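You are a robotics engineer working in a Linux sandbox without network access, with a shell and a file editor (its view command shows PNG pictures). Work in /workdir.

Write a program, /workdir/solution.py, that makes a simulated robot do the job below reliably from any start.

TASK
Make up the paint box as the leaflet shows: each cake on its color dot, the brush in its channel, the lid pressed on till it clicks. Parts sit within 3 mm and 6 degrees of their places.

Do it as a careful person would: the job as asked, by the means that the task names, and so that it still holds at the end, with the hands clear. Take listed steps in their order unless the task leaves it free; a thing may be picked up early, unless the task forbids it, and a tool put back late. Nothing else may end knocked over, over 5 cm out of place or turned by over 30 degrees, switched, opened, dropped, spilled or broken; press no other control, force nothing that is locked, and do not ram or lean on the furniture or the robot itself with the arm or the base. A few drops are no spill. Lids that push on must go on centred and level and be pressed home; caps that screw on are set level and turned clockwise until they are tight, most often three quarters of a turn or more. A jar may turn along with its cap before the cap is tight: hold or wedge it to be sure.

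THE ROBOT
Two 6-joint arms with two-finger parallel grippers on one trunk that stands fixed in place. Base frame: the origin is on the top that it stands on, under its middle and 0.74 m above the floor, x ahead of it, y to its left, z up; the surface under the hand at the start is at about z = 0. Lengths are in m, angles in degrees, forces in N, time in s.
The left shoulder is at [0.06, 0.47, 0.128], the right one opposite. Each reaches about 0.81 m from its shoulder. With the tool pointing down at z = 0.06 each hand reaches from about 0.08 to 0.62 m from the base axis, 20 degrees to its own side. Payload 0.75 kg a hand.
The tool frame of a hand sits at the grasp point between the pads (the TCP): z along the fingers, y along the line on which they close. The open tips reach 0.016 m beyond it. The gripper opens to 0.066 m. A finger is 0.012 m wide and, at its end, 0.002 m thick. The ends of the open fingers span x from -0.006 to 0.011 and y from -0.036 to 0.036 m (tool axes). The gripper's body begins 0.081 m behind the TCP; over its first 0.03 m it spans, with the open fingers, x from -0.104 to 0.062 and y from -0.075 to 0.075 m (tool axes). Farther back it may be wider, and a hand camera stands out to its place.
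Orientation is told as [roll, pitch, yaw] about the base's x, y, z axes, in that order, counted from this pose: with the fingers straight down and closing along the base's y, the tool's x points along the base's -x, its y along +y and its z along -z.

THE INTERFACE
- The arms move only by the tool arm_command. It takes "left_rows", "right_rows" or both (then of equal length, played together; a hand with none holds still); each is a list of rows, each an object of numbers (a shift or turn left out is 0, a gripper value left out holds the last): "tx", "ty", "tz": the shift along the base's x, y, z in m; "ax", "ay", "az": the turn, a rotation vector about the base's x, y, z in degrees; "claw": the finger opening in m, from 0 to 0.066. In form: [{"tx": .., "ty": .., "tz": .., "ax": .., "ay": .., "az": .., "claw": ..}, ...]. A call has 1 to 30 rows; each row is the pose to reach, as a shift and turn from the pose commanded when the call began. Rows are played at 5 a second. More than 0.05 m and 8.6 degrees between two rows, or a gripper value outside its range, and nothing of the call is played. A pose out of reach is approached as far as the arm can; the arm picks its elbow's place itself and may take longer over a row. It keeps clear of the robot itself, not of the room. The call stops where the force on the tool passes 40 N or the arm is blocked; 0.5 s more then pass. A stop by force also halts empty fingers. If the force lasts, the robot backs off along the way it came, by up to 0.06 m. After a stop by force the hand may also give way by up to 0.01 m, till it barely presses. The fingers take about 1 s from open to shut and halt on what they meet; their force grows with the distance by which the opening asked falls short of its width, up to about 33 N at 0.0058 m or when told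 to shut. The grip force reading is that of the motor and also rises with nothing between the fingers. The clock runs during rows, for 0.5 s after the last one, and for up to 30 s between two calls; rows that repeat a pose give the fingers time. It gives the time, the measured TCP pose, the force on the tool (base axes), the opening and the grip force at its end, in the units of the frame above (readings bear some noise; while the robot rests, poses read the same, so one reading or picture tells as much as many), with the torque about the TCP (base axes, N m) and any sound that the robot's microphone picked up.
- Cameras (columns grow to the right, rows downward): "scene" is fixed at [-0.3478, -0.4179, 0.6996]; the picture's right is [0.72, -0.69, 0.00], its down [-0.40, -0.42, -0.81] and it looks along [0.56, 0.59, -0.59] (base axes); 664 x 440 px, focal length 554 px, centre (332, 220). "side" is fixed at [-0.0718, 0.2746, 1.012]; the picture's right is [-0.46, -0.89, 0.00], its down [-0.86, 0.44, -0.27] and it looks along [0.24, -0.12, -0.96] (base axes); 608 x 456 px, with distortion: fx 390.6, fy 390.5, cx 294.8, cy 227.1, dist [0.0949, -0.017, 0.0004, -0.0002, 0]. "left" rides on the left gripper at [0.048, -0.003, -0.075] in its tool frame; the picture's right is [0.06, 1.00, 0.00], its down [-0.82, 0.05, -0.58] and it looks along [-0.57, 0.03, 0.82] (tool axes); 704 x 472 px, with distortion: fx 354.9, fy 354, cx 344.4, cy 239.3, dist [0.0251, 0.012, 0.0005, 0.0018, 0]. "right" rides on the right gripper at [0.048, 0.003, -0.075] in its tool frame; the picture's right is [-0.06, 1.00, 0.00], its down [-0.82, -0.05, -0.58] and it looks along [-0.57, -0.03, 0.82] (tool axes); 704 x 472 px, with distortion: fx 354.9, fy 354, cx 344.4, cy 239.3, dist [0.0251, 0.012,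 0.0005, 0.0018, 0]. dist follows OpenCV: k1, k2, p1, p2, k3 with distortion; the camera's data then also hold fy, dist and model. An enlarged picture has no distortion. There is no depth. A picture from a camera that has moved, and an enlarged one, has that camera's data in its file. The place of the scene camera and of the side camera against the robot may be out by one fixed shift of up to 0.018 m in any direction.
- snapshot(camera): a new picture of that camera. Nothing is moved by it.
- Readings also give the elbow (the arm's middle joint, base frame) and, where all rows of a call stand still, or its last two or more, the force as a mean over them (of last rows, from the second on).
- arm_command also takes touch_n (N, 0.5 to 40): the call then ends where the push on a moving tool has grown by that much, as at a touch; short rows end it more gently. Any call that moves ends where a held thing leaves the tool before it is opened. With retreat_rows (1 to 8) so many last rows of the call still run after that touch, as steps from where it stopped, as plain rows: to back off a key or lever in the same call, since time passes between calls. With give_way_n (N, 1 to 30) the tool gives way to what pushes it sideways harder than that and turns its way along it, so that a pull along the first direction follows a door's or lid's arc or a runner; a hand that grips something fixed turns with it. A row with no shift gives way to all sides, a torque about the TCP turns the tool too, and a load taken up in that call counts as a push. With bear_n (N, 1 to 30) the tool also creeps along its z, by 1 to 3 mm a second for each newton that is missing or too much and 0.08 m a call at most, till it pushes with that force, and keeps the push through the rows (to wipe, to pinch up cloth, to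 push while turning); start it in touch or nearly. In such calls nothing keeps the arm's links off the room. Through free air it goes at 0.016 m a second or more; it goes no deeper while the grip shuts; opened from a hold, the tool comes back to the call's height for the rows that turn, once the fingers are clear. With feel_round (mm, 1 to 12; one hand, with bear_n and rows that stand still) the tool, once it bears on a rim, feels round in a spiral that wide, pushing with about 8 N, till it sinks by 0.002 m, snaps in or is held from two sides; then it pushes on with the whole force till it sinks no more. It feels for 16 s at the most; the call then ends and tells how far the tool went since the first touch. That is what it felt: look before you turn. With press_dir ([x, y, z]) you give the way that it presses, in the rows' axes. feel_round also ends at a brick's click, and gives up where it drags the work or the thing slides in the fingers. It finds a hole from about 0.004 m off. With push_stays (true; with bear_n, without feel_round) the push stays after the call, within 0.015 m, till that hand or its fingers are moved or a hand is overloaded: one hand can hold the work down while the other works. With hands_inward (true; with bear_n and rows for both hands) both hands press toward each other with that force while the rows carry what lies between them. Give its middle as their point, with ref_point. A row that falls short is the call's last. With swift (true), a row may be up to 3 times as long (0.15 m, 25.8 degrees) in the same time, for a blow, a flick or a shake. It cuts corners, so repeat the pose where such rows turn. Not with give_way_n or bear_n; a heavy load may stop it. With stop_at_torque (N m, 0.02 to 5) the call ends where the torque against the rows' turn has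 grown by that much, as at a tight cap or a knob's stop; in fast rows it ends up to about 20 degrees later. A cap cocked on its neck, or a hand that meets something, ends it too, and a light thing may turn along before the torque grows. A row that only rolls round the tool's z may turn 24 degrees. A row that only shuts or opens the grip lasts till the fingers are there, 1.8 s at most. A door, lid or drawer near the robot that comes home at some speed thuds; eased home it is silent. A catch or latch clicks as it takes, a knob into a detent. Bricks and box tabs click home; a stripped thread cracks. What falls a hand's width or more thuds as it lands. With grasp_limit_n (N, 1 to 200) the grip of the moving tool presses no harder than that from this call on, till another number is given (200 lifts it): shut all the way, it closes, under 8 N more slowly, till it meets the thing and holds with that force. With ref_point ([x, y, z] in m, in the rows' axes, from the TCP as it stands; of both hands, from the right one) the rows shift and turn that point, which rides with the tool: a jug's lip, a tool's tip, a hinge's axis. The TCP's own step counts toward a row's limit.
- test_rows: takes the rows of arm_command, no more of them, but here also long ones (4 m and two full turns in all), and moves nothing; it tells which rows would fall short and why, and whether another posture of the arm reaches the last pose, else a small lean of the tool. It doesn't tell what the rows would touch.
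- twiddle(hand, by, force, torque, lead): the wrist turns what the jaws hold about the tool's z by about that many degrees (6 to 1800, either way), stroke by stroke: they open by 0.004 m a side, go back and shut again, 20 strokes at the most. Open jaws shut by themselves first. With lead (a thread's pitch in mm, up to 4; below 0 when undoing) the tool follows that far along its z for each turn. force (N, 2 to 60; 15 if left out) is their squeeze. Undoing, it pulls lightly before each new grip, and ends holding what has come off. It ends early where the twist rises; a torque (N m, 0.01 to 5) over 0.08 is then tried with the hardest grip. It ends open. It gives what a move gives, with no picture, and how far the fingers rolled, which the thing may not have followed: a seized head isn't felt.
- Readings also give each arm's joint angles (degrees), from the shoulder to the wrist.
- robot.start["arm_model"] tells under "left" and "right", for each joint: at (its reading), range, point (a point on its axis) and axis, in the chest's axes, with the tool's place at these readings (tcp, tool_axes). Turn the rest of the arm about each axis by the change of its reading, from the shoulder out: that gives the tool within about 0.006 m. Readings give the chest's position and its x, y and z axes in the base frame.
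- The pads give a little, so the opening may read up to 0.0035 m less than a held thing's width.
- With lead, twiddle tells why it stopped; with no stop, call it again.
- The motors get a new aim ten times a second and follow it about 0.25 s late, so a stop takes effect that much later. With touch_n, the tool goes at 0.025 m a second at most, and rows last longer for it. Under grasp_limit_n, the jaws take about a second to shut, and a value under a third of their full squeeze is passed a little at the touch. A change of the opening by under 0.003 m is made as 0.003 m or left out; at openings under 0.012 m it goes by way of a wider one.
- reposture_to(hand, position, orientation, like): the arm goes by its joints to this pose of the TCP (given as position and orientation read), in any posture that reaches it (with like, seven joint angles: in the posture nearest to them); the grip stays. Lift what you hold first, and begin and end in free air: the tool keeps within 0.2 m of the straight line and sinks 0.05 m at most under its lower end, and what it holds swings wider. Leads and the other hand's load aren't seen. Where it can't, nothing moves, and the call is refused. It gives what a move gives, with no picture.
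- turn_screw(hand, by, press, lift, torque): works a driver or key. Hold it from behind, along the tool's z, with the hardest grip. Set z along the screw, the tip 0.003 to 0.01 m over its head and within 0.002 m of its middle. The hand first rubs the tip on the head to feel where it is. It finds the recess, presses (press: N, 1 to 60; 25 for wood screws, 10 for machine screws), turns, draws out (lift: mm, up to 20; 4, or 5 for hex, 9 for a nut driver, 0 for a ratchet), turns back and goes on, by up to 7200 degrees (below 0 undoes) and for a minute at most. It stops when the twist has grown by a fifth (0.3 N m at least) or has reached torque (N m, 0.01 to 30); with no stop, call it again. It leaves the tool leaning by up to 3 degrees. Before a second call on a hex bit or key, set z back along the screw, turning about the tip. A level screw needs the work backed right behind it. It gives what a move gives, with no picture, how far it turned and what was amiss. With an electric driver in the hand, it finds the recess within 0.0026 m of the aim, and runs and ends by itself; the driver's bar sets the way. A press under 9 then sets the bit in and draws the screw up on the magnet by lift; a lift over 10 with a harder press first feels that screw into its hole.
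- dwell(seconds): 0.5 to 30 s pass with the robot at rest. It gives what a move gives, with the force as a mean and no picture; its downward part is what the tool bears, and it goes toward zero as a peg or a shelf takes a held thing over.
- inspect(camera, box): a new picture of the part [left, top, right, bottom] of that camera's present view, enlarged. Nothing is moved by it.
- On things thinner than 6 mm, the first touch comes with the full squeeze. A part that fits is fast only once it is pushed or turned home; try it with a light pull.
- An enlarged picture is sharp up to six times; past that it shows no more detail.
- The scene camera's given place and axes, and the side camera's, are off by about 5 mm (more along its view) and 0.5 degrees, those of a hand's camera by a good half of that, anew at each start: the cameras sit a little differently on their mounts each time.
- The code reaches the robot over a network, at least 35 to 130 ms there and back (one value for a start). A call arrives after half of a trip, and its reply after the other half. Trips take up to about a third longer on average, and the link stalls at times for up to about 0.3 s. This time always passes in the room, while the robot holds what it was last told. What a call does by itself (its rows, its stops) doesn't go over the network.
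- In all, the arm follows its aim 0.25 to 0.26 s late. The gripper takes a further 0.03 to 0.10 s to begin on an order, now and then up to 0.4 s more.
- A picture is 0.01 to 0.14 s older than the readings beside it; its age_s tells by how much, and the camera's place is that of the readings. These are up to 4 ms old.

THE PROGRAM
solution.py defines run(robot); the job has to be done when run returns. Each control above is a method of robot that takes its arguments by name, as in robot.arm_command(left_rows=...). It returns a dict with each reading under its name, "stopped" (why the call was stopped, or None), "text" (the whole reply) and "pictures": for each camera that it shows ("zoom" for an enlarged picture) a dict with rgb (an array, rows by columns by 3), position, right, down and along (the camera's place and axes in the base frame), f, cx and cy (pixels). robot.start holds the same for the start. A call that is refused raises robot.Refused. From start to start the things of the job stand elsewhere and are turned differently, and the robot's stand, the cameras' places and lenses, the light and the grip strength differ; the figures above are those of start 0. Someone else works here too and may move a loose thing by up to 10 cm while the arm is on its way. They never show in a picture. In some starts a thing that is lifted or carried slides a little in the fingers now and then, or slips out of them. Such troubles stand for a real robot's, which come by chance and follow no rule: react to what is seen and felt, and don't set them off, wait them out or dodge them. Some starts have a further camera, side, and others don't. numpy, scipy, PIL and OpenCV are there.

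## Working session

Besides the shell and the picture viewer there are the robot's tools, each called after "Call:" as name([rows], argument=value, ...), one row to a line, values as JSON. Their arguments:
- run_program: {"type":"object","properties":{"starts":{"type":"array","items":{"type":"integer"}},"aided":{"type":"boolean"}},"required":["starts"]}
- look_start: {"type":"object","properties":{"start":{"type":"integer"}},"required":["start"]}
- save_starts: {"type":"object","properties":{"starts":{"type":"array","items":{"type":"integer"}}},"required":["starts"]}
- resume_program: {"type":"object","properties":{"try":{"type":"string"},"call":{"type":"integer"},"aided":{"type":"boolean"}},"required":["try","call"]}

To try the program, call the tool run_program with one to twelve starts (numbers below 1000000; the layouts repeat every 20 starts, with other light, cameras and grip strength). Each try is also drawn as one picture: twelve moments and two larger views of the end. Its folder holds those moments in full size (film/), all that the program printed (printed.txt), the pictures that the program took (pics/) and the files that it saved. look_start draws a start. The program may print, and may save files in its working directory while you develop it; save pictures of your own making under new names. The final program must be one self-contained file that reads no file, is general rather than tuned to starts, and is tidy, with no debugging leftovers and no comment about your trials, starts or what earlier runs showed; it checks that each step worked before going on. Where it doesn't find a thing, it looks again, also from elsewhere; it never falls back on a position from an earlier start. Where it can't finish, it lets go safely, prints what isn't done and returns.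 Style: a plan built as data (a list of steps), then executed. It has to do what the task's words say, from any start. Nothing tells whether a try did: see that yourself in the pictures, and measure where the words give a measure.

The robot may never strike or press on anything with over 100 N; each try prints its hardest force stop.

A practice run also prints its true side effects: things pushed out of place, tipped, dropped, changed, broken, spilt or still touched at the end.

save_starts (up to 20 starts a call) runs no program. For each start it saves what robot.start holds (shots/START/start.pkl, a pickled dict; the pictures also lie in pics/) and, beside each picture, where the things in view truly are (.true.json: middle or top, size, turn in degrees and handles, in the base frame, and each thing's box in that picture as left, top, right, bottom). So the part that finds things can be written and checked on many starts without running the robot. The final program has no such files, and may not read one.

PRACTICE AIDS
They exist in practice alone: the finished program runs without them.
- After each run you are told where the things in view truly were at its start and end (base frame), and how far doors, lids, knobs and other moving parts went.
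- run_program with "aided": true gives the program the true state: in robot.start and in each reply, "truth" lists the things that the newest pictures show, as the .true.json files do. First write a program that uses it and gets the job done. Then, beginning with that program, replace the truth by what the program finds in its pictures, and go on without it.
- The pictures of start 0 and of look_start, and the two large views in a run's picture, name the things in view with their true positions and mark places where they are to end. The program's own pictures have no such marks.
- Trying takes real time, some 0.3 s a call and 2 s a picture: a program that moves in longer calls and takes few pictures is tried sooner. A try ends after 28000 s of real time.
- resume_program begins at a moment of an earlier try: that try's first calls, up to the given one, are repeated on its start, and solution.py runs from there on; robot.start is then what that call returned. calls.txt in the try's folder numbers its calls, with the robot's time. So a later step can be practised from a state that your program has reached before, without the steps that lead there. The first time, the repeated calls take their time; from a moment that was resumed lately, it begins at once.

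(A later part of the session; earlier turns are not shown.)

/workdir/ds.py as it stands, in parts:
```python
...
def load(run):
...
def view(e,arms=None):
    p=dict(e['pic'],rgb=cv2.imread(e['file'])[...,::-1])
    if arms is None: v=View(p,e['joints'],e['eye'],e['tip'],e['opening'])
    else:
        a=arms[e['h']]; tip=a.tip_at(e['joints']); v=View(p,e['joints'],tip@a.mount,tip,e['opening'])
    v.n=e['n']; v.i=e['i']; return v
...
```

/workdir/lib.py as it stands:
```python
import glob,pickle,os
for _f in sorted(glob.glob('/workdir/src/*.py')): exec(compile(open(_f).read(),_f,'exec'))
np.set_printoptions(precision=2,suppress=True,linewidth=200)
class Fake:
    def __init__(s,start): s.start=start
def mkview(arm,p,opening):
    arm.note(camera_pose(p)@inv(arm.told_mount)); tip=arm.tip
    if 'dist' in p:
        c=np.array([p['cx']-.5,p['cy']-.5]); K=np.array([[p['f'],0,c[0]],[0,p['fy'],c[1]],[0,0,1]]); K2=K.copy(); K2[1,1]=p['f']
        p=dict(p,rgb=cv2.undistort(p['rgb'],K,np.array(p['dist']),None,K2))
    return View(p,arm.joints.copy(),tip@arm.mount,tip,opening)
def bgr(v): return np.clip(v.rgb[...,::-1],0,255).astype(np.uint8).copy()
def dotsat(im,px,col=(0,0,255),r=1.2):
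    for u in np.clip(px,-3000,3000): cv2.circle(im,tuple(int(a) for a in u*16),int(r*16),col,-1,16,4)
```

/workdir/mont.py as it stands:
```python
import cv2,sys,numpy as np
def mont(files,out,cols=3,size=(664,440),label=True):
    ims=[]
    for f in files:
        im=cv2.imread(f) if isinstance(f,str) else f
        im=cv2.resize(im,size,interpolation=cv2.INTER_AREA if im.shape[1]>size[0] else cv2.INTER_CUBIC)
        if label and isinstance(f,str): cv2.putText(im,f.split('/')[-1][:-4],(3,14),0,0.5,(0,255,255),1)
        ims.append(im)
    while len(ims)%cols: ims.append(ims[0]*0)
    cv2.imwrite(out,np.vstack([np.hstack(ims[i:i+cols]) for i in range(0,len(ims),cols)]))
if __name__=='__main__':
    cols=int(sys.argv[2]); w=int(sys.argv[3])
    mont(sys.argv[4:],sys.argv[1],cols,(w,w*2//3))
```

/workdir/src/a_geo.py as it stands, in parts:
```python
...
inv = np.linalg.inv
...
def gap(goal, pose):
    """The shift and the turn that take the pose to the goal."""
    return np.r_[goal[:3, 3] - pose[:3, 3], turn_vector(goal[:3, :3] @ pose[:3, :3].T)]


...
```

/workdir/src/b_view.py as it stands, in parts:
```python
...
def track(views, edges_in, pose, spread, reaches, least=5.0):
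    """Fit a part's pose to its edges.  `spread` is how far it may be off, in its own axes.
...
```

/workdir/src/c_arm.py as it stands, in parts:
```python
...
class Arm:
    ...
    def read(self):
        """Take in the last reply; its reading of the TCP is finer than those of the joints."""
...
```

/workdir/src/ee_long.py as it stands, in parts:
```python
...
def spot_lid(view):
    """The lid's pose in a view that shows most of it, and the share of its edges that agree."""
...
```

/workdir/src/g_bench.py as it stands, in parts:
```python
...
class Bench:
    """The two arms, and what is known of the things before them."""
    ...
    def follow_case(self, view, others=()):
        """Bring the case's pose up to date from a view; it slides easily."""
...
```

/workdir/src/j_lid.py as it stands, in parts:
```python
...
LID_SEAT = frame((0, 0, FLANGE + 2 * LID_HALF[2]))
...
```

```bash
cd /workdir && cat src/h_cakes.py src/i_brush.py src/j_lid.py
```

```text
# ------------------------------------------------------------------ placing the cakes

CARRY = 52.0            # height of the fingertips while a part is carried
SQUEEZE = 25            # N
TILT = (12.0, 8.0)      # of a cake as it goes into its well: about its length and about its width
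INSET = 2.6             # of its low corner from the well's walls


def take(bench, name, grasp, width, spare, squeeze=SQUEEZE):
    """Come down on a part and close the fingers.  Returns the tip's pose as they closed."""
    arm = bench.active
    for rise in (0, 2, 4):
        arm.go(moved(grasp, Z * 15), claw=width + spare)
        arm.settle(grasp, 1.8)
        arm.lower(moved(grasp, Z * rise))
        arm.settle(grasp, 1.5, tries=2)
        say("  grasp off", gap(grasp, arm.tip), "lean", lean_of(grasp), "reach", norm((grasp[:3, 3] - arm.pivots[0])[:2]))
        if arm.off(grasp)[2] > -2.4:
            break
        arm.go(moved(grasp, Z * 32))
    tip = arm.tip
    opening = arm.grip(0, grasp_limit_n=squeeze)
    say("  held", opening)
    if not width - 4 < opening < width + 2.5:
        arm.grip(width + spare)
        raise Trouble(f"the fingers closed to {opening:.0f} mm on the {name}")
    return tip


def study_cake(bench, colour):
    """Look closely at a cake.  Returns a grasp for it, with the hand drawn back from there."""
    arm, place = bench.active, bench.cakes[colour][:3, 3]
    choices = [((yaw / 180) ** 2 + (norm(lean) / 15) ** 2, viewing(place, 75, yaw, lean))
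               for yaw in range(-150, 181, 30) for lean in ((0, 0, 0), Y * -15, Y * -25, Y * 15, X * 15, X * -15)]
    travel(arm, best_pose(arm, choices, WIDE, bench.boxes(colour), room=10), bench.boxes(), hold=2, claw=WIDE)
    blob = bench.see_cake(arm, colour, [bench.sightings.pop(colour)] if colour in bench.sightings else [])
    for _ in range(3):
        if blob is None:
            bench.misread.append((colour, place))
            bench.search(colour, place)
            raise Trouble(f"the {colour} cake wasn't at its place any more")
        cake, grasp = bench.cakes[colour], approach_cake(bench, colour)
        blob = bench.see_cake(arm, colour, [blob])
        fresh = bench.cakes[colour]
        if blob is not None and alike(cake, fresh, 4, 8):
            return fresh @ frame(rotation=np.diag(np.sign(np.diag(cake[:3, :3].T @ fresh[:3, :3])))) @ inv(cake) @ grasp
    raise Trouble(f"the pictures of the {colour} cake don't agree")


def approach_cake(bench, colour):
    """Choose a grasp for a cake and go to just short of it."""
    arm, cake = bench.active, bench.cakes[colour]
    present = arm.tip
    choices = [(cost + (norm(gap(pose, present)[3:]) / 400) ** 2, pose) for cost, pose in cake_grasps(cake)]
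    grasp = best_pose(arm, choices, lambda pose: 2 * CAKE_HALF[np.abs(pose[:3, 1] @ cake[:3, :3]).argmax()] + 11,
                      bench.boxes(colour), (0, 15, 38), room=2.5)
    travel(arm, backed(grasp, 38), bench.boxes(), hold=2)
    return grasp


def lift_cake(bench, colour, grasp):
    arm, cake = bench.active, bench.cakes[colour]
    axis = np.abs(grasp[:3, 1] @ cake[:3, :3]).argmax()
    grip = inv(take(bench, f"{colour} cake", grasp, 2 * CAKE_HALF[axis], 11)) @ cake
    bench.held = colour, moved(grip, -Y * grip[1, 3], spin_onto(grip[:3, axis], Y * np.sign(grip[1, axis])))
    arm.go(backed(grasp, 12), moved(backed(grasp, 25), Z * max(CARRY - 20 - grasp[2, 3], 10)))
    check_grip(bench)


def check_grip(bench, view=None):
    """See how the held cake sits between the fingers."""
    arm, (colour, grip) = bench.active, bench.held
    found, share = held_cake(view or arm.look(carry(arm.tip, grip[:3, 3]), 26), colour, grip)
    say("  grip", found[:3, 3], gap(found, grip), share)
    if arm.opening < 9 or share < 0.35:
        raise Trouble(f"the {colour} cake isn't seen between the fingers")
    bench.held = colour, found


def seat_pose(bench):
    """The tip pose that has the held cake seated in its well; None if this arm or grip won't do."""
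    arm, (colour, grip) = bench.active, bench.held
    seat = bench.case @ well(colour)
    tips = [seat @ frame(rotation=np.diag(flip)) @ inv(grip)
            for flip in ((1, 1, 1), (-1, -1, 1), (1, -1, -1), (-1, 1, -1))]
    tip = max(tips, key=lambda tip: -2 * tip[2, 2] + arm.side * tip[1, 0])
    lowest = carry(inv(bench.case) @ tip, [(-5, 0, 0), (5, 0, 0)])[:, 2].min()
    if abs(grip[1, 0]) > 0.9 and lean_of(tip) < 20 and RIM - 0.5 < lowest < RIM + 5 and arm.reaches(seat):
        return tip
    return None


def set_down(bench):
    """Lay the held cake flat on a free part of the board, near the arm that is to seat it."""
    arm, (colour, grip) = bench.active, bench.held
    taker = bench.by_nearness((bench.case @ well(colour))[:3, 3])[0]
    things = bench.boxes(colour, "table", "board")
    outline = np.array([*itertools.product((-23, -11, 0, 11, 23), (-10, 0, 10), (-6, 6))])
    alike_part = {"red": (bench.part("brush"), BRUSH_HALF + 14),
                  "purple": (bench.part("lid") @ frame(LABEL), np.r_[LABEL_HALF, 0] + 20)}
    things += [alike_part[colour]] if colour in alike_part else []
    by_ends = abs(grip[1, 0]) > 0.9 and abs(grip[2, 2]) > 0.9
    spots = []
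    for x, y, yaw in itertools.product(range(-90, 91, 4), range(-280, 281, 10), (0, 90)):
        spot = bench.board @ frame((x, y, BOARD / 2 + CAKE_HALF[2]), turn(Z * yaw))
        if arm.reaches(spot) and not arm.reaches(spot, 260 - REACH):
            room = min(box_distance(carry(spot, outline), *box).min() for box in things)
            stretch = max(0, *(norm((spot[:3, 3] - each.pivots[0])[:2]) - 480 for each in (arm, taker)))
            if room > (3 if by_ends else 20):
                spots.append((9 / room + min(stretch / 60, 2) + 2 * (not taker.reaches(spot))
                              + norm(gap(spot, arm.tip)[:2]) / 900, spot))
    chosen, choices = [], []
    for cost, spot in sorted(spots, key=lambda each: each[0]):
        if len(chosen) < 5 and all(norm(gap(spot, other)[:2]) > 40 for other in chosen):
            chosen.append(spot)
            choices += [(cost + extra, tip) for extra, tip in layings(spot, grip)]
    boxes = bench.boxes(colour)
    tip = best_pose(arm, choices, arm.opening + 11, boxes, (0, 20, 38), room=2)
    say("  set down", (tip @ grip)[:3, 3], "lean", lean_of(tip), "tilt", tilt_of(tip @ grip))
    travel(arm, moved(tip, Z * 36), boxes, carry(grip, SIGNS * CAKE_HALF))
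    arm.go(moved(tip, Z * 22), hold=2)
    check_grip(bench)
    arm.lower(moved(tip, Z * -0.5))
    say("  down", arm.off(tip))
    let_go(bench, 11)
    arm.go(backed(tip, 15), backed(tip, 40))


def let_go(bench, spare):
    """Open the fingers, and note where that leaves the held part."""
    arm, (name, grip) = bench.active, bench.held
    (bench.cakes if name in COLOURS else bench.parts)[name] = arm.tip @ grip
    bench.held = None
    arm.grip(arm.opening + spare)


def seat_cake(bench):
    """Dip one corner of the held cake into its well, slide it home against the walls and let go."""
    arm, (colour, grip) = bench.active, bench.held
    seat = well(colour)
    drift = gap(bench.case, bench.board @ LAID_OUT["case"])
    toward = np.array([1 if drift[0] < -2 else -1, arm.side])
    low = np.r_[toward, -1] * CAKE_HALF
    tilt = turn(Y * toward[0] * TILT[1]) @ turn(X * -toward[1] * TILT[0])

    def dipped(inset, height):
        """The tip pose with the cake's low corner so far inside the well's corner and over the rim."""
        corner = np.r_[seat[:2, 3] + toward * (WELL_HALF - inset), RIM + height]
        return bench.case @ frame(corner, tilt) @ frame(-low) @ inv(bench.case @ seat) @ level

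    def state():
        """The low corner's two insets and its height."""
        corner = carry(inv(bench.case) @ arm.tip, point)
        return np.r_[WELL_HALF - toward * (corner[:2] - seat[:2, 3]), corner[2] - RIM]

    level = seat_pose(bench)
    travel(arm, dipped(INSET, 30), bench.boxes(colour), carry(grip, SIGNS * CAKE_HALF))
    for _ in range(3):
        arm.go(dipped(INSET, 15), hold=2)
        view = arm.look(carry(bench.case, seat[:3, 3] - X * 7), 48)
        check_grip(bench, view)
        bench.follow_case(view, [(view.tip @ bench.held[1], CAKE_HALF)])
        level = seat_pose(bench)
        if level is None:
            return
        point = carry(inv(level) @ bench.case @ seat, low)
        say("  hover", toward, state())
        arm.settle(dipped(INSET, 0), 1.5, point, 2)
        arm.inch(dipped(INSET, 4), point)
        arm.settle(dipped(INSET, 0), 0.9, point)
        say("  near", state())
        for depth in (3.4, 4, 5.5):
            arm.inch(dipped(INSET, -depth), point, touching=True, rows=3)
            say("  dipped", state(), arm.reply[arm.name + "_wrist_force"])
            if state()[2] < -2:
                break
        if state()[2] < -2 and slide(arm, dipped, lambda: state()[:2], point, 0.3):
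            let_go(bench, 5.5)
            arm.go(moved(arm.tip, Z * 14))
            arm.go(dipped(INSET, 32), hold=2, claw=WIDE)
            return
        arm.go(moved(arm.tip, Z * 12), dipped(INSET, 28))


def slide(arm, pose_at, gaps, point, enough):
    """Slide a held part sideways till two gaps read closed, leading by more wherever it lags."""
    beyond = np.full(2, 0.8 - enough)
    for _ in range(5):
        arm.inch(pose_at(-beyond, 0), point, sink=False, touching=True)
        say("  slid", gaps(), arm.reply[arm.name + "_wrist_force"])
        if gaps().max() < enough:
            return True
        beyond = np.where(gaps() < enough, 0.2 - gaps(), beyond + np.minimum(gaps() - enough, 1.5))
    return False


def place_cake(bench, colour):
    """Bring a cake into its well, by way of the board if it needs another grip or the other arm."""
    for _ in range(6):
        if colour not in bench.cakes:
            bench.search(colour)
        arm = bench.by_nearness((bench.case @ well(colour))[:3, 3])[0]
        if not arm.reaches(bench.cakes[colour]):
            arm = bench.by_nearness(bench.cakes[colour][:3, 3])[0]
        say(colour, arm.name, bench.cakes[colour][:3, 3])
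        bench.use(arm)
        grasp = study_cake(bench, colour)
        for _ in range(3):
            lift_cake(bench, colour, grasp)
            if seat_pose(bench) is not None:
                seat_cake(bench)
            if bench.held:
                set_down(bench)
                break
            if bench.check_seat(colour):
                return
            grasp = approach_cake(bench, colour)
    raise Trouble(f"the {colour} cake won't go into its well")


# ------------------------------------------------------------------ placing the brush

BRUSH_SEAT = frame((CHANNEL, 0, FLOOR + BRUSH_HALF[2]))
BRUSH_LINE = along(-Y * BRUSH_HALF, Y * BRUSH_HALF, 12)


def refit(bench, name, views):
    """Fit the brush or the lid to fresh views, starting from its known pose."""
    pose, share = track(views, EDGES[name], bench.parts[name], [2, 2, 1, 1, 0.5, 1], (4, 2, 1, 0.6), 5)
    say("  refit", name, gap(pose, bench.parts[name]), share)
    if share < 0.55:
        raise Trouble(f"the {name} wasn't at its place any more")
    bench.parts[name] = pose
    return pose


def check_long_grip(bench):
    """See how the held brush or lid sits between the fingers; it can slide and swing along them."""
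    arm, (name, grip) = bench.active, bench.held
    view, best = arm.look(), (None, 0.0)
    for shift, swing in itertools.product((0, -6, 6), (0, -4, 4, -8, 8)):
        guess = view.tip @ moved(grip, X * shift, Y * swing)
        fit = track([view], EDGES[name], guess, [0.4, 3, 2, 2, 0.3, 0.5], (4, 2, 1, 0.6), 5)
        best = max(best, fit, key=lambda each: each[1])
        if best[1] > 0.8:
            break
    say("  grip", name, gap(inv(view.tip) @ best[0], grip), best[1], arm.opening)
    if best[1] < 0.5:
        raise Trouble(f"the {name} isn't seen between the fingers")
    bench.held = name, inv(view.tip) @ best[0]
    return view


def pick_long(bench, name, grasps, set_pose, width, spare):
    """Take the brush or the lid by one of some (cost, grasp in its frame) that suits the pose it is to be set in."""
    def squared(grasp):
        grip = inv(grasp)
        return moved(grip, -Y * grip[1, 3], spin_onto(grip[:3, 0], Y * np.sign(grip[1, 0])))

    first, part = bench.find_part(name), bench.parts[name]
    options = [(arm, [(cost, part @ grasp) for cost, grasp in grasps if all(
        arm.posture(pose) is not None for pose in (part @ grasp, moved(set_pose @ inv(squared(grasp)), Z * 35)))])
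               for arm in bench.by_nearness((part + bench.case)[:3, 3] / 2)]
    arm, choices = next((option for option in options if option[1]), options[0])
    grasp = inv(part) @ best_pose(bench.use(arm), choices, width + spare, bench.boxes(name), (0, 15, 38), room=2.5)
    view = bench.view_from(arm, backed(part @ grasp, 38))
    refit(bench, name, [view])
    part = refit(bench, name, [first, view])
    bench.held = name, squared(inv(part) @ take(bench, name, part @ grasp, width, spare))
    arm.go(moved(arm.tip, Z * 12), moved(arm.tip, Z * max(CARRY - arm.tip[2, 3], 20)), pace=14, hold=2)
    check_long_grip(bench)


def see_case(bench):
    """Look at the whole case from above."""
    for view in itertools.islice(bench.overviews(bench.case[:3, 3]), 3):
        try:
            bench.follow_case(view)
            return view
        except Trouble:
            pass
    raise Trouble("the case wasn't found")


def place_brush(bench):
    def set_pose(height):
        """The brush so far over the rim, rolled so that the fingers lean away from the cakes."""
        return bench.case @ frame((CHANNEL - 0.8, 0, RIM + BRUSH_HALF[2] + height), turn(Y * -18))

    def over(height):
        return set_pose(height) @ inv(bench.held[1])

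    see_case(bench)
    grasps = [(0.5 * (yaw < 0) + ((y + 20) / 25) ** 2 + (roll / 15) ** 2 + (pitch / 15) ** 2,
               hand_pose((0, y, 0), yaw, X * pitch + Y * roll) @ frame(Z * 3))
              for yaw, y, roll, pitch in itertools.product((90, -90), (-20, 0, 20), (0, 15, -15), (0, 12, -12, 24, -24))]
    pick_long(bench, "brush", grasps, set_pose(0), 2 * BRUSH_HALF[0], 14)
    arm = bench.active
    travel(arm, over(32), bench.boxes("brush"), carry(bench.held[1], BRUSH_LINE))
    arm.go(over(17), hold=2)
    check_long_grip(bench)
    say("  hover", gap(over(17), arm.tip))
    arm.settle(over(0), 1.2)
    arm.lower(over(0), within=0.8)
    arm.settle(over(0), 0.9)
    say("  over", gap(over(0), arm.tip))
    let_go(bench, 7)
    arm.go(backed(arm.tip, 14), backed(arm.tip, 45), pace=14)
    bench.parts["brush"] = bench.case @ BRUSH_SEAT
    view = see_case(bench)
    pose, share = track([view], brush_edges, bench.parts["brush"], [2, 3, 1, 0.5, 0.01, 1], (4, 2, 1, 0.6), 5)
    say("BRUSH", gap(inv(bench.case) @ pose, BRUSH_SEAT), share)


# ------------------------------------------------------------------ putting on the lid

LID_SEAT = frame((0, 0, FLANGE + 2 * LID_HALF[2]))
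LID_INSIDE = WALL_HALF + 0.8
LID_TILT = (4.0, 0.7)   # as it goes on: about its length and about its width


def put_lid(bench):
    see_case(bench)
    grips = [((pitch / 15) ** 2 + 0.1 * (yaw > 0), hand_pose((0, 0, -10), yaw, X * pitch))
             for yaw, pitch in itertools.product((90, -90), (0, 10, -10, 20, -20, 30, -30))]
    pick_long(bench, "lid", grips, bench.case @ LID_SEAT, 2 * LID_HALF[0], 8)
    arm = bench.active
    toward = np.array([-1, arm.side])
    low = np.r_[toward * LID_INSIDE, -2 * LID_HALF[2]]
    tilt = turn(Y * toward[0] * LID_TILT[0]) @ turn(X * -toward[1] * LID_TILT[1])

    def dipped(outset, height):
        """The tip pose with the lid's low corner so far outside the case's corner and over its rim."""
        corner = np.r_[toward * (WALL_HALF + outset), RIM + height]
        return bench.case @ frame(corner, tilt) @ frame(-low) @ inv(bench.held[1])

    def state():
        lid = inv(bench.case) @ arm.tip @ bench.held[1]
        corner = carry(lid, low)
        return np.r_[toward * corner[:2] - WALL_HALF, corner[2] - RIM, turn_vector(lid[:3, :3])]

    travel(arm, dipped(2.2, 30), bench.boxes("lid"), carry(bench.held[1] @ TO_LID_MIDDLE, SIGNS * LID_HALF), pace=16)
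    arm.go(dipped(2.2, 16), hold=2)
    check_long_grip(bench)
    point = carry(bench.held[1], low * (1, 0, 1))
    say("  hover", state())
    arm.settle(dipped(2.2, 0), 1.0, point)
    arm.inch(dipped(2.2, 4), point)
    arm.settle(dipped(2.2, 0), 0.8, point)
    say("  near", state())
    check_long_grip(bench)
    for depth in (4, 4.5, 6):
        arm.inch(dipped(2.2, -depth), point, touching=True, rows=3)
        say("  dipped", state(), arm.reply[arm.name + "_wrist_force"])
        if state()[2] < -3:
            break
    arm.look()
    slide(arm, dipped, lambda: state()[:2], point, -0.2)
    arm.look()
    let_go(bench, 9)
    arm.look()
    arm.go(backed(arm.tip, 14), backed(arm.tip, 40), pace=14, hold=2)
    bench.parts["lid"] = bench.case @ LID_SEAT
    see_lid(bench, arm.look())
    see_lid(bench, next(bench.overviews(bench.case[:3, 3])))


def see_lid(bench, view):
    pose, share = track([view], lid_edges, bench.parts["lid"], [3, 3, 3, 1, 4, 1], (4, 2, 1, 0.6), 4)
    say("LID", gap(inv(bench.case) @ pose, LID_SEAT), share)


def press_lid(bench):
    for y in (0, 95, -95):
        spot = bench.case @ LID_SEAT @ frame(Y * y)
        arm = bench.use(bench.by_nearness(spot[:3, 3])[0])
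        tip = spot @ hand_pose((0, 0, 0), -90 * arm.side)
        travel(arm, moved(tip, Z * 30), bench.boxes(), claw=36)
        arm.go(moved(tip, Z * 14))
        arm.lower(moved(tip, Z * 3))
        say("  press", y, gap(tip, arm.tip))
        for force in (8, 16, 24):
            arm.play([arm.aim] * 10, bear_n=force)
            say("  pressed", force, gap(tip, arm.tip), arm.reply[arm.name + "_wrist_force"])
        arm.aim = arm.joints + arm.lead
        arm.go(moved(tip, Z * 45))
    see_lid(bench, next(bench.overviews(bench.case[:3, 3])))
```

View /workdir/start0/pics/000_scene.png

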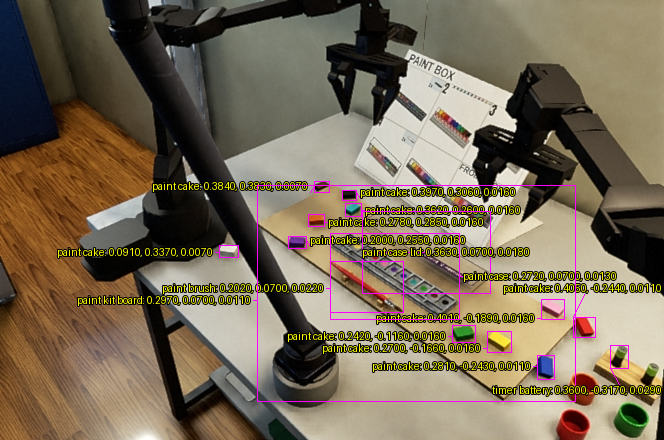

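```bash
cd /workdir && ls runs runs/020_start27 runs/020_start27/film; tail -95 runs/020_start27/log.txt | cut -c1-200; cat ds.py
```

```text
runs:
002_start4
003_start4
004_start1
004_start4
005_start20
006_start22
006_start23
006_start25
006_start26
006_start27
006_start28
006_start29
006_start31
006_start32
006_start33
006_start34
006_start36
007_start22
008_start22
008_start23
009_start22
010_start22
011_start22
012_start22
013_start22
014_start22
015_start22
016_start22
017_start20
017_start22
017_start26
017_start27
018_start20
018_start22
018_start27
019_start20
019_start27
020_start20
020_start27

runs/020_start27:
calls.txt
film
film.png
log.pkl
log.txt
pics
printed.txt
solution.py

runs/020_start27/film:
00_0s.png
01_40s.png
02_79s.png
03_117s.png
04_167s.png
05_234s.png
06_361s.png
07_498s.png
08_651s.png
09_764s.png
10_896s.png
11_1000s.png
 615|110   grip [-1.43 0.08 -0.81] [-0.11 -0.00 0.04 -0.01 -0.01 0.02] 0.92
 615|110   case [-0.25 0.24 0.18 -0.04 -0.02 0.23] 0.89
 615|110   hover [-1.00 1.00] [3.34 2.58 14.54]
 616|110   near [1.73 2.68 4.18]
 617|110   dipped [2.27 3.24 -1.40] [-0.70 1.20 -0.30]
 618|110   dipped [2.42 2.91 -3.77] [-0.90 2.90 -1.70]
 619|110   slid [0.92 0.45] [-0.20 0.40 -1.10]
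 620|110   slid [0.28 -0.39] [-0.60 0.10 -1.80]
 624|111   case [-0.54 1.21 -0.08 -0.02 -0.00 -0.03] 0.91
 628|112   case [0.31 0.21 -0.16 -0.00 0.01 -0.15] 0.84
 628|112   SEATED? purple [-0.40 0.12 0.58 1.07 0.89 -0.17] 0.99
 628|112 pink right [243.51 -235.37 7.66]
 634|113   see pink [244.03 -234.47 15.32] tilt 0.12 score 0.94
 638|114   see pink [243.83 -234.42 16.27] tilt 0.05 score 1.01
 641|114   grasp off [-0.39 0.04 0.83 1.24 -0.46 -0.13] lean 0.12 reach 298.60
 642|114   held 30.00
 644|115   grip [0.04 -0.11 -0.98] [-0.14 -0.11 0.34 -0.01 -0.07 0.01] 1.00
 645|115   set down [221.39 12.06 15.50] lean 1.27 tilt 0.00
 649|116   grip [-0.04 -0.09 -0.89] [-0.08 0.01 0.09 0.00 -0.07 -0.00] 1.00
 652|116   down [-0.07 -0.26 0.30]
 654|116 pink left [221.41 11.83 15.71]
 660|117   see pink [221.28 12.53 15.03] tilt 0.07 score 1.03
 664|118   see pink [221.24 12.52 15.08] tilt 0.08 score 1.03
 669|118   grasp off [-0.44 1.03 -0.95 -0.48 -0.37 -0.05] lean 0.03 reach 485.24
 670|118   held 30.00
 672|119   grip [0.41 0.02 -0.42] [-0.03 0.02 -0.89 0.02 -0.07 -0.03] 0.99
 676|120   grip [0.49 0.05 -0.69] [0.08 0.03 -0.27 0.01 -0.02 -0.02] 0.96
 676|120   case [0.01 0.05 0.02 0.01 -0.00 0.11] 0.81
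 676|120   hover [1.00 1.00] [2.20 3.74 18.04]
 677|120   near [2.52 2.77 4.60]
 678|120   dipped [2.41 2.46 -2.59] [-0.20 -0.50 0.70]
 679|120   slid [0.66 0.57] [0.50 -1.50 -0.50]
 680|120   slid [0.56 0.37] [-0.70 0.40 -0.20]
 681|120   slid [0.55 0.27] [-0.10 -2.70 -0.30]
 682|120   slid [0.23 0.75] [1.40 -2.20 1.50]
 683|120   slid [0.22 0.40] [-0.10 -0.50 0.00]
 686|121   grip [0.49 0.03 -0.67] [0.00 -0.02 0.02 0.01 -0.01 -0.02] 1.00
 686|121   case [0.01 2.42 0.11 -0.03 -0.01 0.14] 0.83
 686|121   hover [1.00 1.00] [2.95 6.99 18.40]
 688|121   near [2.75 2.57 4.19]
 689|121   dipped [2.10 2.73 -3.19] [0.70 -1.20 -0.30]
 690|121   slid [0.80 0.39] [-3.00 0.30 -0.80]
 691|121   slid [-1.01 0.97] [-0.20 0.50 -0.10]
 692|121   slid [-1.20 -0.24] [-1.50 -0.40 -0.90]
 696|122   case [1.54 1.36 0.04 -0.01 0.01 -0.56] 0.88
 700|123   case [-0.03 -0.06 0.03 0.01 -0.00 -0.03] 0.73
 700|123   SEATED? pink [0.01 0.05 0.27 -0.95 1.54 -0.16] 0.98
 700|123 SAVED
 704|124   case [0.06 -0.14 0.10 -0.02 -0.01 0.03] 1.00
 708|125   find brush [201.20 22.94 21.12 0.01 0.00 -0.07] 1.00
 712|126   refit brush [-0.28 -0.07 0.10 0.10 0.00 -0.07] 1.00
 712|126   refit brush [0.06 0.19 0.32 -0.21 0.01 -0.04] 1.00
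 715|126   grasp off [0.09 -0.25 0.07 -1.03 -0.41 0.00] lean 0.10 reach 487.91
 716|126   held 8.30
 718|127   grip brush [0.43 0.04 -0.76 0.01 0.71 -0.23] 1.00 8.30
 722|128   grip brush [-0.73 -0.05 0.82 0.00 -0.17 0.04] 1.00 8.30
 722|128   hover [-1.04 -0.54 -2.90 0.44 0.14 -0.08]
 725|128   over [-0.53 -0.53 1.59 -0.85 -0.24 -0.02]
 731|129   case [-1.31 -0.08 -0.02 -0.02 0.00 -0.42] 1.00
 731|129 BRUSH [0.43 1.46 1.47 0.26 0.00 0.18] 0.91
 731|129 SAVED
 735|130   case [0.23 -0.04 0.08 -0.02 0.00 0.05] 1.00
 739|131   find lid [361.60 21.35 26.22 -0.12 -0.79 -0.19] 0.95
 743|132   refit lid [-0.07 0.06 0.23 0.32 0.27 0.01] 0.94
 743|132   refit lid [0.03 -0.17 -0.24 -0.15 -0.07 0.01] 0.93
 749|132   grasp off [0.40 0.02 0.01 -0.71 -0.47 -0.11] lean 0.59 reach 540.94
 750|132   held 57.40
 752|133   grip lid [0.42 -0.02 3.08 0.02 0.24 0.00] 0.99 57.40
 756|134   grip lid [-0.07 0.03 0.11 0.00 -0.02 0.01] 1.00 57.40
 756|134   hover [0.62 2.45 16.47 -1.17 -4.31 -0.07]
 759|134   near [2.44 2.05 4.33 -0.29 -3.67 0.16]
 760|135   grip lid [-0.01 0.01 0.00 -0.00 -0.00 -0.00] 0.99 57.40
 761|135   dipped [2.31 1.70 -0.22 -0.10 -3.46 -0.16] [-1.20 1.80 -1.00]
 762|135   dipped [2.99 2.16 -0.52 0.10 -3.36 -0.06] [-1.70 3.50 -0.60]
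 763|135   dipped [2.89 1.47 -1.41 -0.10 -3.36 -0.07] [-1.40 3.40 0.10]
 765|136   slid [1.10 -0.07] [-0.90 1.70 0.60]
 766|136   slid [-0.59 -2.07] [-0.20 1.00 1.40]
 771|139 LID [0.95 -2.33 2.84 0.26 -0.07 -0.14] 0.94
 775|140 LID [1.03 -2.46 2.24 -0.05 -0.65 -0.11] 0.85
 775|140 SAVED
 780|140   press 0 [-0.19 -0.44 -1.91 -0.86 0.10 0.00]
 781|140   pressed 8 [-1.86 3.30 -1.26 0.13 0.50 0.15] [-1.60 0.60 11.60]
 782|140   pressed 16 [-2.17 4.13 -0.76 0.53 0.69 0.28] [0.30 -0.40 16.60]
 783|140    [arm_command] heard: snap
 783|140   pressed 24 [-2.55 5.01 -0.34 1.12 0.89 0.41] [-1.50 6.20 25.50]
 789|140   press 95 [0.22 -0.15 -1.03 -1.18 -0.47 -0.04]
 790|140   pressed 8 [-0.98 2.46 -0.32 -0.38 0.03 0.01] [0.20 -0.30 7.30]
 791|140   pressed 16 [-1.27 3.09 -0.11 0.02 0.23 0.03] [0.60 2.10 17.60]
 792|140   pressed 24 [-2.22 4.40 -0.42 0.51 0.62 0.25] [-1.30 4.20 25.20]
 801|140   press -95 [-0.61 0.13 -2.83 1.06 -0.53 -0.35]
 802|140   pressed 8 [-2.27 -1.71 -1.08 0.17 -0.01 -0.32] [-1.10 0.40 7.10]
 803|140   pressed 16 [-3.11 -2.64 -0.74 -0.33 0.30 -0.30] [-1.70 -2.10 14.50]
 804|140   pressed 24 [-3.66 -3.49 -0.31 -0.93 0.61 -0.37] [-3.10 -5.30 24.10]
 811|141 LID [1.16 -4.17 3.93 -1.06 -2.50 -1.16] 0.43
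 813|141 END time 999.90
exec(open('/workdir/lib.py').read())
from mont import mont
def load(run):
    d=pickle.load(open(run+'/log.pkl','rb'))
    fs=sorted(glob.glob(run+'/pics/*_zoom.png'),key=lambda f:int(f.split('/')[-1].split('_')[0]))
    for i,(e,f) in enumerate(zip(d['log'],fs)): e['file']=f; e['i']=i
    if len(fs)!=len(d['log']): print('count mismatch',run,len(fs),len(d['log']))
    arms={}
    for n in d['cal']:
        a=Arm(Fake(d['start']),n); a.mount,a.offsets,a.case=d['cal'][n][:3]
        if len(d['cal'][n])>3: a.base=d['cal'][n][3]
        arms[n]=a
    return d,arms
def view(e,arms=None):
    p=dict(e['pic'],rgb=cv2.imread(e['file'])[...,::-1])
    if arms is None: v=View(p,e['joints'],e['eye'],e['tip'],e['opening'])
    else:
        a=arms[e['h']]; tip=a.tip_at(e['joints']); v=View(p,e['joints'],tip@a.mount,tip,e['opening'])
    v.n=e['n']; v.i=e['i']; return v
RUNS=['runs/005_start20']+sorted(glob.glob('runs/006_*'))
def truth_of(e,arm,d):
    """true cake centres in this arm's frame, by colour (matched to the start list)"""
    T0=[t for t in d['start']['truth'] if t['name']=='paint cake']
    cy=[t for t in d['start']['truth'] if t['name']=='paint brush'][0]['centre'][1]*1000
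    M=arm.case@inv(frame((272,cy,9)))
    now=[t for t in (e['truth'] or []) if t['name']=='paint cake']
    out={}
    for c,t in zip(COLOURS,T0):
        if any(norm(np.subtract(u['centre'],t['centre']))<0.002 for u in now): out[c]=(carry(M,np.array(t['centre'])*1000),t)
    return out
def ortho(v,pose,xr,yr,k=5,z=0):
    """rows = x, cols = y of the pose's frame"""
    ys=np.arange(yr[0],yr[1],1/k); xs=np.arange(xr[0],xr[1],1/k)
    P=np.stack([*np.meshgrid(xs,ys,indexing='ij'),np.full((len(xs),len(ys)),z)],-1)
    px=v.project(carry(pose,P)); im=np.clip(v.sample(px),0,255).astype(np.uint8)[...,::-1].copy()
    im[((px<0)|(px>v.size-1)).any(-1)]=0
    return im
def ticks(im,xr,yr,k=5,step=10):
    for y in range(int(np.ceil(yr[0]/step))*step,int(yr[1]),step):
        u=int((y-yr[0])*k); cv2.line(im,(u,0),(u,8),(0,0,0)); cv2.putText(im,str(y),(u+2,18),0,.35,(0,0,0))
    for x in range(int(np.ceil(xr[0]/5))*5,int(xr[1]),5):
        u=int((x-xr[0])*k); cv2.line(im,(0,u),(8,u),(0,0,0)); cv2.putText(im,str(x),(10,u+3),0,.35,(0,0,0))
    return im
```

```bash
cd /workdir && cat mont.py lib.py | head -50; cat > t.py <<'E'
exec(open('ds.py').read())
d,arms=load('runs/020_start27')
L=d['log']
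mont([cv2.imread(L[i]['file']) for i in (129,131,134,136,138,139,140,141)],'v/a.png',cols=2) if False else None
ims=[cv2.imread(L[i]['file']) for i in (129,134,136,138,140,141)]
im=np.vstack([np.hstack(ims[k:k+2]) for k in (0,2,4)])
cv2.imwrite('v/a.png',im)
print(im.shape)
E
python3 t.py
```

```text
import cv2,sys,numpy as np
def mont(files,out,cols=3,size=(664,440),label=True):
    ims=[]
    for f in files:
        im=cv2.imread(f) if isinstance(f,str) else f
        im=cv2.resize(im,size,interpolation=cv2.INTER_AREA if im.shape[1]>size[0] else cv2.INTER_CUBIC)
        if label and isinstance(f,str): cv2.putText(im,f.split('/')[-1][:-4],(3,14),0,0.5,(0,255,255),1)
        ims.append(im)
    while len(ims)%cols: ims.append(ims[0]*0)
    cv2.imwrite(out,np.vstack([np.hstack(ims[i:i+cols]) for i in range(0,len(ims),cols)]))
if __name__=='__main__':
    cols=int(sys.argv[2]); w=int(sys.argv[3])
    mont(sys.argv[4:],sys.argv[1],cols,(w,w*2//3))
import glob,pickle,os
for _f in sorted(glob.glob('/workdir/src/*.py')): exec(compile(open(_f).read(),_f,'exec'))
np.set_printoptions(precision=2,suppress=True,linewidth=200)
class Fake:
    def __init__(s,start): s.start=start
def mkview(arm,p,opening):
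    arm.note(camera_pose(p)@inv(arm.told_mount)); tip=arm.tip
    if 'dist' in p:
        c=np.array([p['cx']-.5,p['cy']-.5]); K=np.array([[p['f'],0,c[0]],[0,p['fy'],c[1]],[0,0,1]]); K2=K.copy(); K2[1,1]=p['f']
        p=dict(p,rgb=cv2.undistort(p['rgb'],K,np.array(p['dist']),None,K2))
    return View(p,arm.joints.copy(),tip@arm.mount,tip,opening)
def bgr(v): return np.clip(v.rgb[...,::-1],0,255).astype(np.uint8).copy()
def dotsat(im,px,col=(0,0,255),r=1.2):
    for u in np.clip(px,-3000,3000): cv2.circle(im,tuple(int(a) for a in u*16),int(r*16),col,-1,16,4)
(1422, 1408, 3)
```

View /workdir/v/a.png

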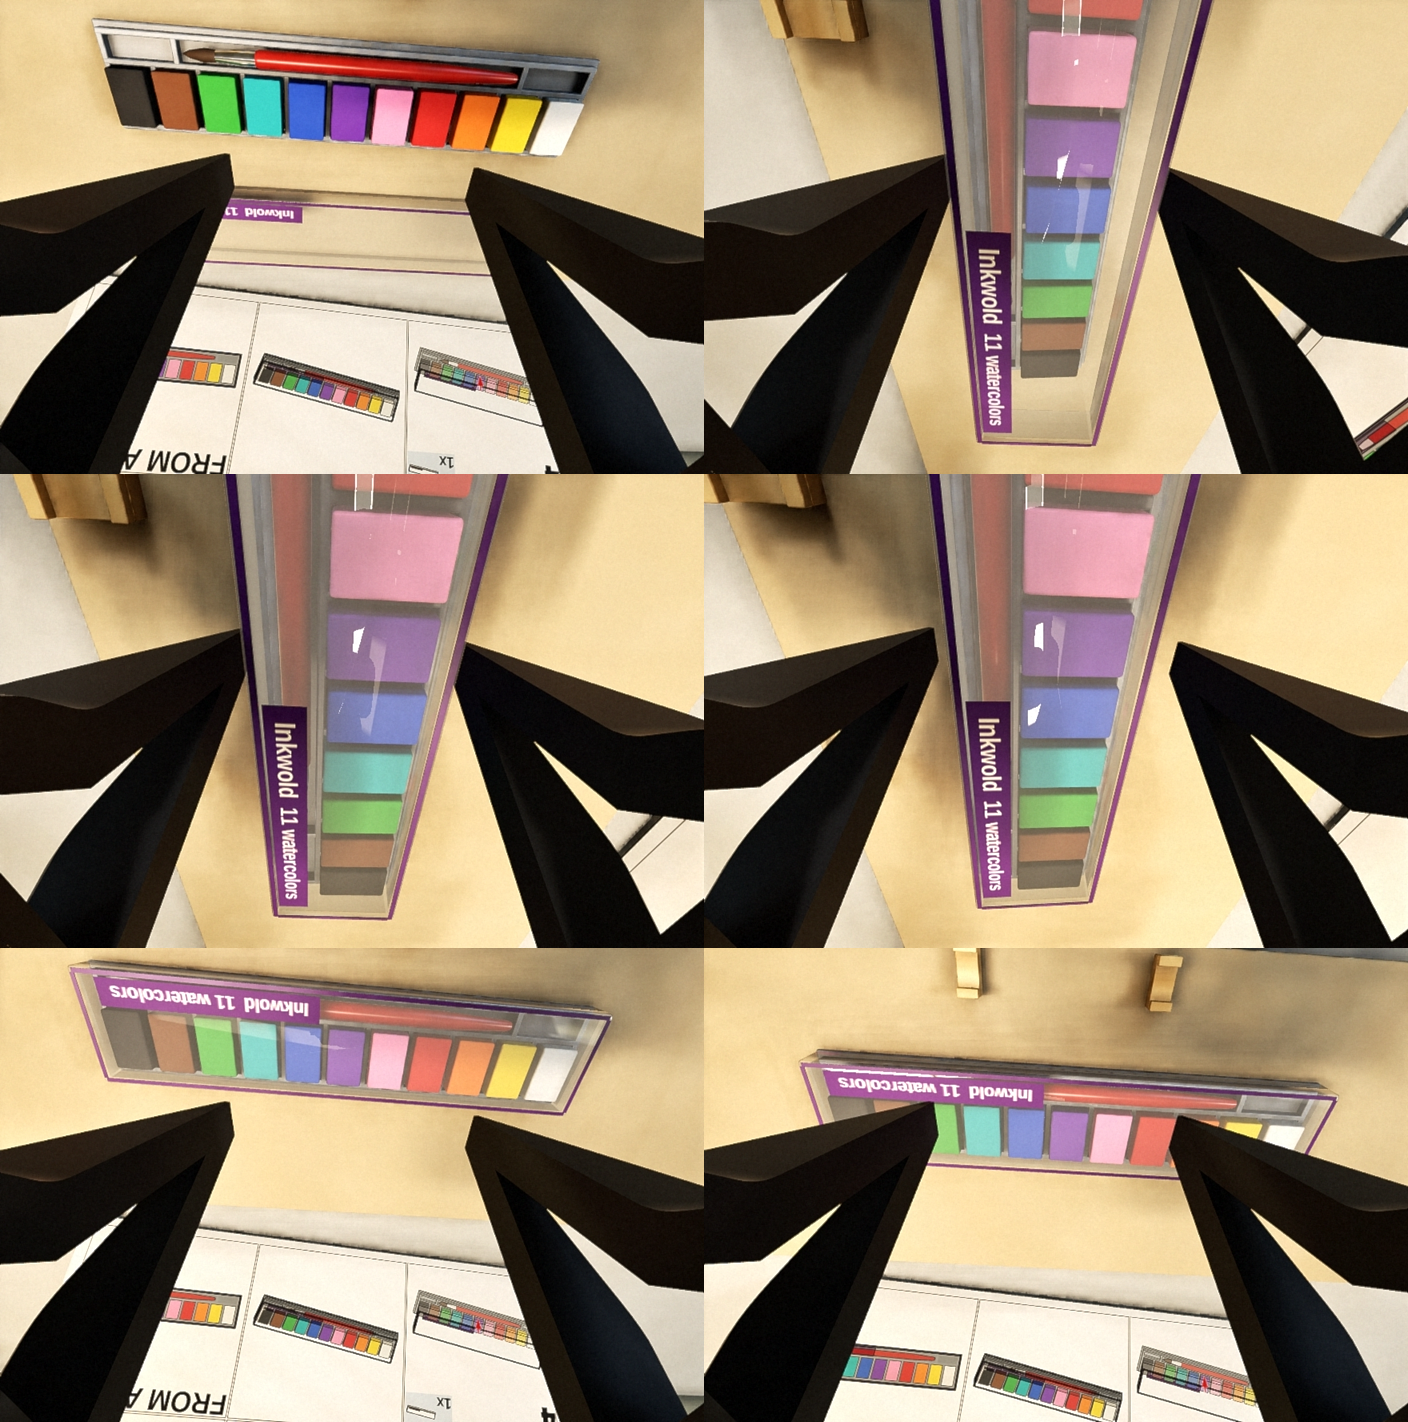

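```bash
cd /workdir && cat > t.py <<'E'
exec(open('ds.py').read())
def say(*a): print(*a)
d,arms=load('runs/020_start27')
L=d['log']
for i in (129,130,134,135,136,137,138,139,140,141):
    e=L[i]; v=view(e); st=e['state']
    b=Bench.__new__(Bench); b.case=st['case']; b.filled=st['filled']; c0=b.case.copy()
    print(i,e['h'],e['n'])
    try: b.follow_case(v)
    except Trouble as t: print(t)
    if i>=139:
        p,s=spot_lid(v); print('   spot',gap(inv(b.case)@p,LID_SEAT),s)
        p,s=track([v],lid_edges,b.case@LID_SEAT,[3,3,3,1,4,1],(4,2,1,.6),4); print('   trk',gap(inv(b.case)@p,LID_SEAT),s)
    print('  truth',[(t['name'][6:],np.round(np.array(t['centre'])*1000,1)) for t in e['truth'] if t['name'] in('paint case','paint case lid','paint brush')], b.case[:3,3])
print([t for t in L[141]['truth'] if 'lid' in t['name']])
E
python3 t.py
```

```text
129 left 731
  case [-1.31 -0.08 -0.02 -0.02  0.   -0.42] 1.0
  truth [('brush', array([253.,  32.,  17.])), ('case lid', array([363.,  20.,  18.])), ('case', array([270.,  32.,  13.]))] [268.28  33.53   9.16]
130 left 735
  case [ 0.23 -0.04  0.08 -0.02  0.    0.05] 1.0
  truth [('brush', array([253.,  32.,  17.])), ('case lid', array([363.,  20.,  18.])), ('case', array([270.,  32.,  13.]))] [268.51  33.49   9.24]
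134 left 756
  case [-0.23  0.13 -0.11 -0.02  0.01 -0.08] 0.807909604519774
  truth [('brush', array([253.,  32.,  17.])), ('case lid', array([269.,  33.,  46.])), ('case', array([270.,  32.,  13.]))] [268.28  33.62   9.13]
135 left 760
  case [-0.44  0.29  0.14 -0.03  0.   -1.  ] 0.5974025974025974
  truth [('brush', array([253.,  32.,  17.])), ('case lid', array([268.,  33.,  31.])), ('case', array([270.,  32.,  13.]))] [268.07  33.78   9.39]
136 left 764
  case [-0.85 -0.16  0.57 -0.11 -0.02 -0.98] 0.6027397260273972
  truth [('brush', array([251.,  32.,  17.])), ('case lid', array([267.,  32.,  25.])), ('case', array([269.,  32.,  14.]))] [267.66  33.33   9.82]
137 left 767
  case [ 2.38 -3.12  0.55 -0.11 -0.01 -1.24] 0.4413793103448276
the case isn't where it was
  truth [('brush', array([252.,  29.,  17.])), ('case lid', array([270.,  29.,  25.])), ('case', array([271.,  29.,  15.]))] [268.51  33.49   9.24]
138 left 769
  case [-2.02 -2.49  0.17 -0.05 -0.01 -0.2 ] 0.6459627329192547
  truth [('brush', array([254.,  29.,  17.])), ('case lid', array([271.,  29.,  22.])), ('case', array([271.,  29.,  13.]))] [266.49  31.     9.41]
139 left 771
  case [ 0.8  -2.57  0.11 -0.01  0.01 -0.41] 0.672514619883041
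   spot [ 0.14  0.14  2.67  0.25 -0.16  0.27] 0.9468085106382979
   trk [ 0.14  0.19  2.71  0.25 -0.11  0.27] 0.9414893617021277
  truth [('brush', array([254.,  29.,  17.])), ('case lid', array([271.,  29.,  22.])), ('case', array([271.,  29.,  13.]))] [269.3   30.92   9.35]
140 left 775
  case [ 0.86 -2.61  0.06 -0.02  0.   -0.18] 0.8506787330316742
   spot [ 0.15  0.14  2.18 -0.05 -0.63  0.07] 0.855072463768116
   trk [ 0.15  0.13  2.18 -0.04 -0.65  0.07] 0.8514492753623188
  truth [('brush', array([254.,  29.,  17.])), ('case lid', array([271.,  29.,  22.])), ('case', array([271.,  29.,  13.]))] [269.37  30.88   9.3 ]
141 left 811
  case [ 3.77 -3.89 -0.03 -0.   -0.01  0.04] 0.8430232558139535
   spot [-0.17  0.03  1.13 -0.11 -0.29 -0.  ] 0.9622641509433962
   trk [-0.18  0.02  1.14 -0.1  -0.3  -0.  ] 0.9575471698113207
  truth [('brush', array([257.,  28.,  17.])), ('case lid', array([273.,  27.,  21.])), ('case', array([273.,  27.,  13.]))] [272.28  29.6    9.21]
[{'name': 'paint case lid', 'centre': [0.273, 0.027, 0.021], 'size': [0.273, 0.058, 0.017], 'yaw': -90.0, 'tilt': 0, 'foot_top_z': [0.012, 0.029]}]
```

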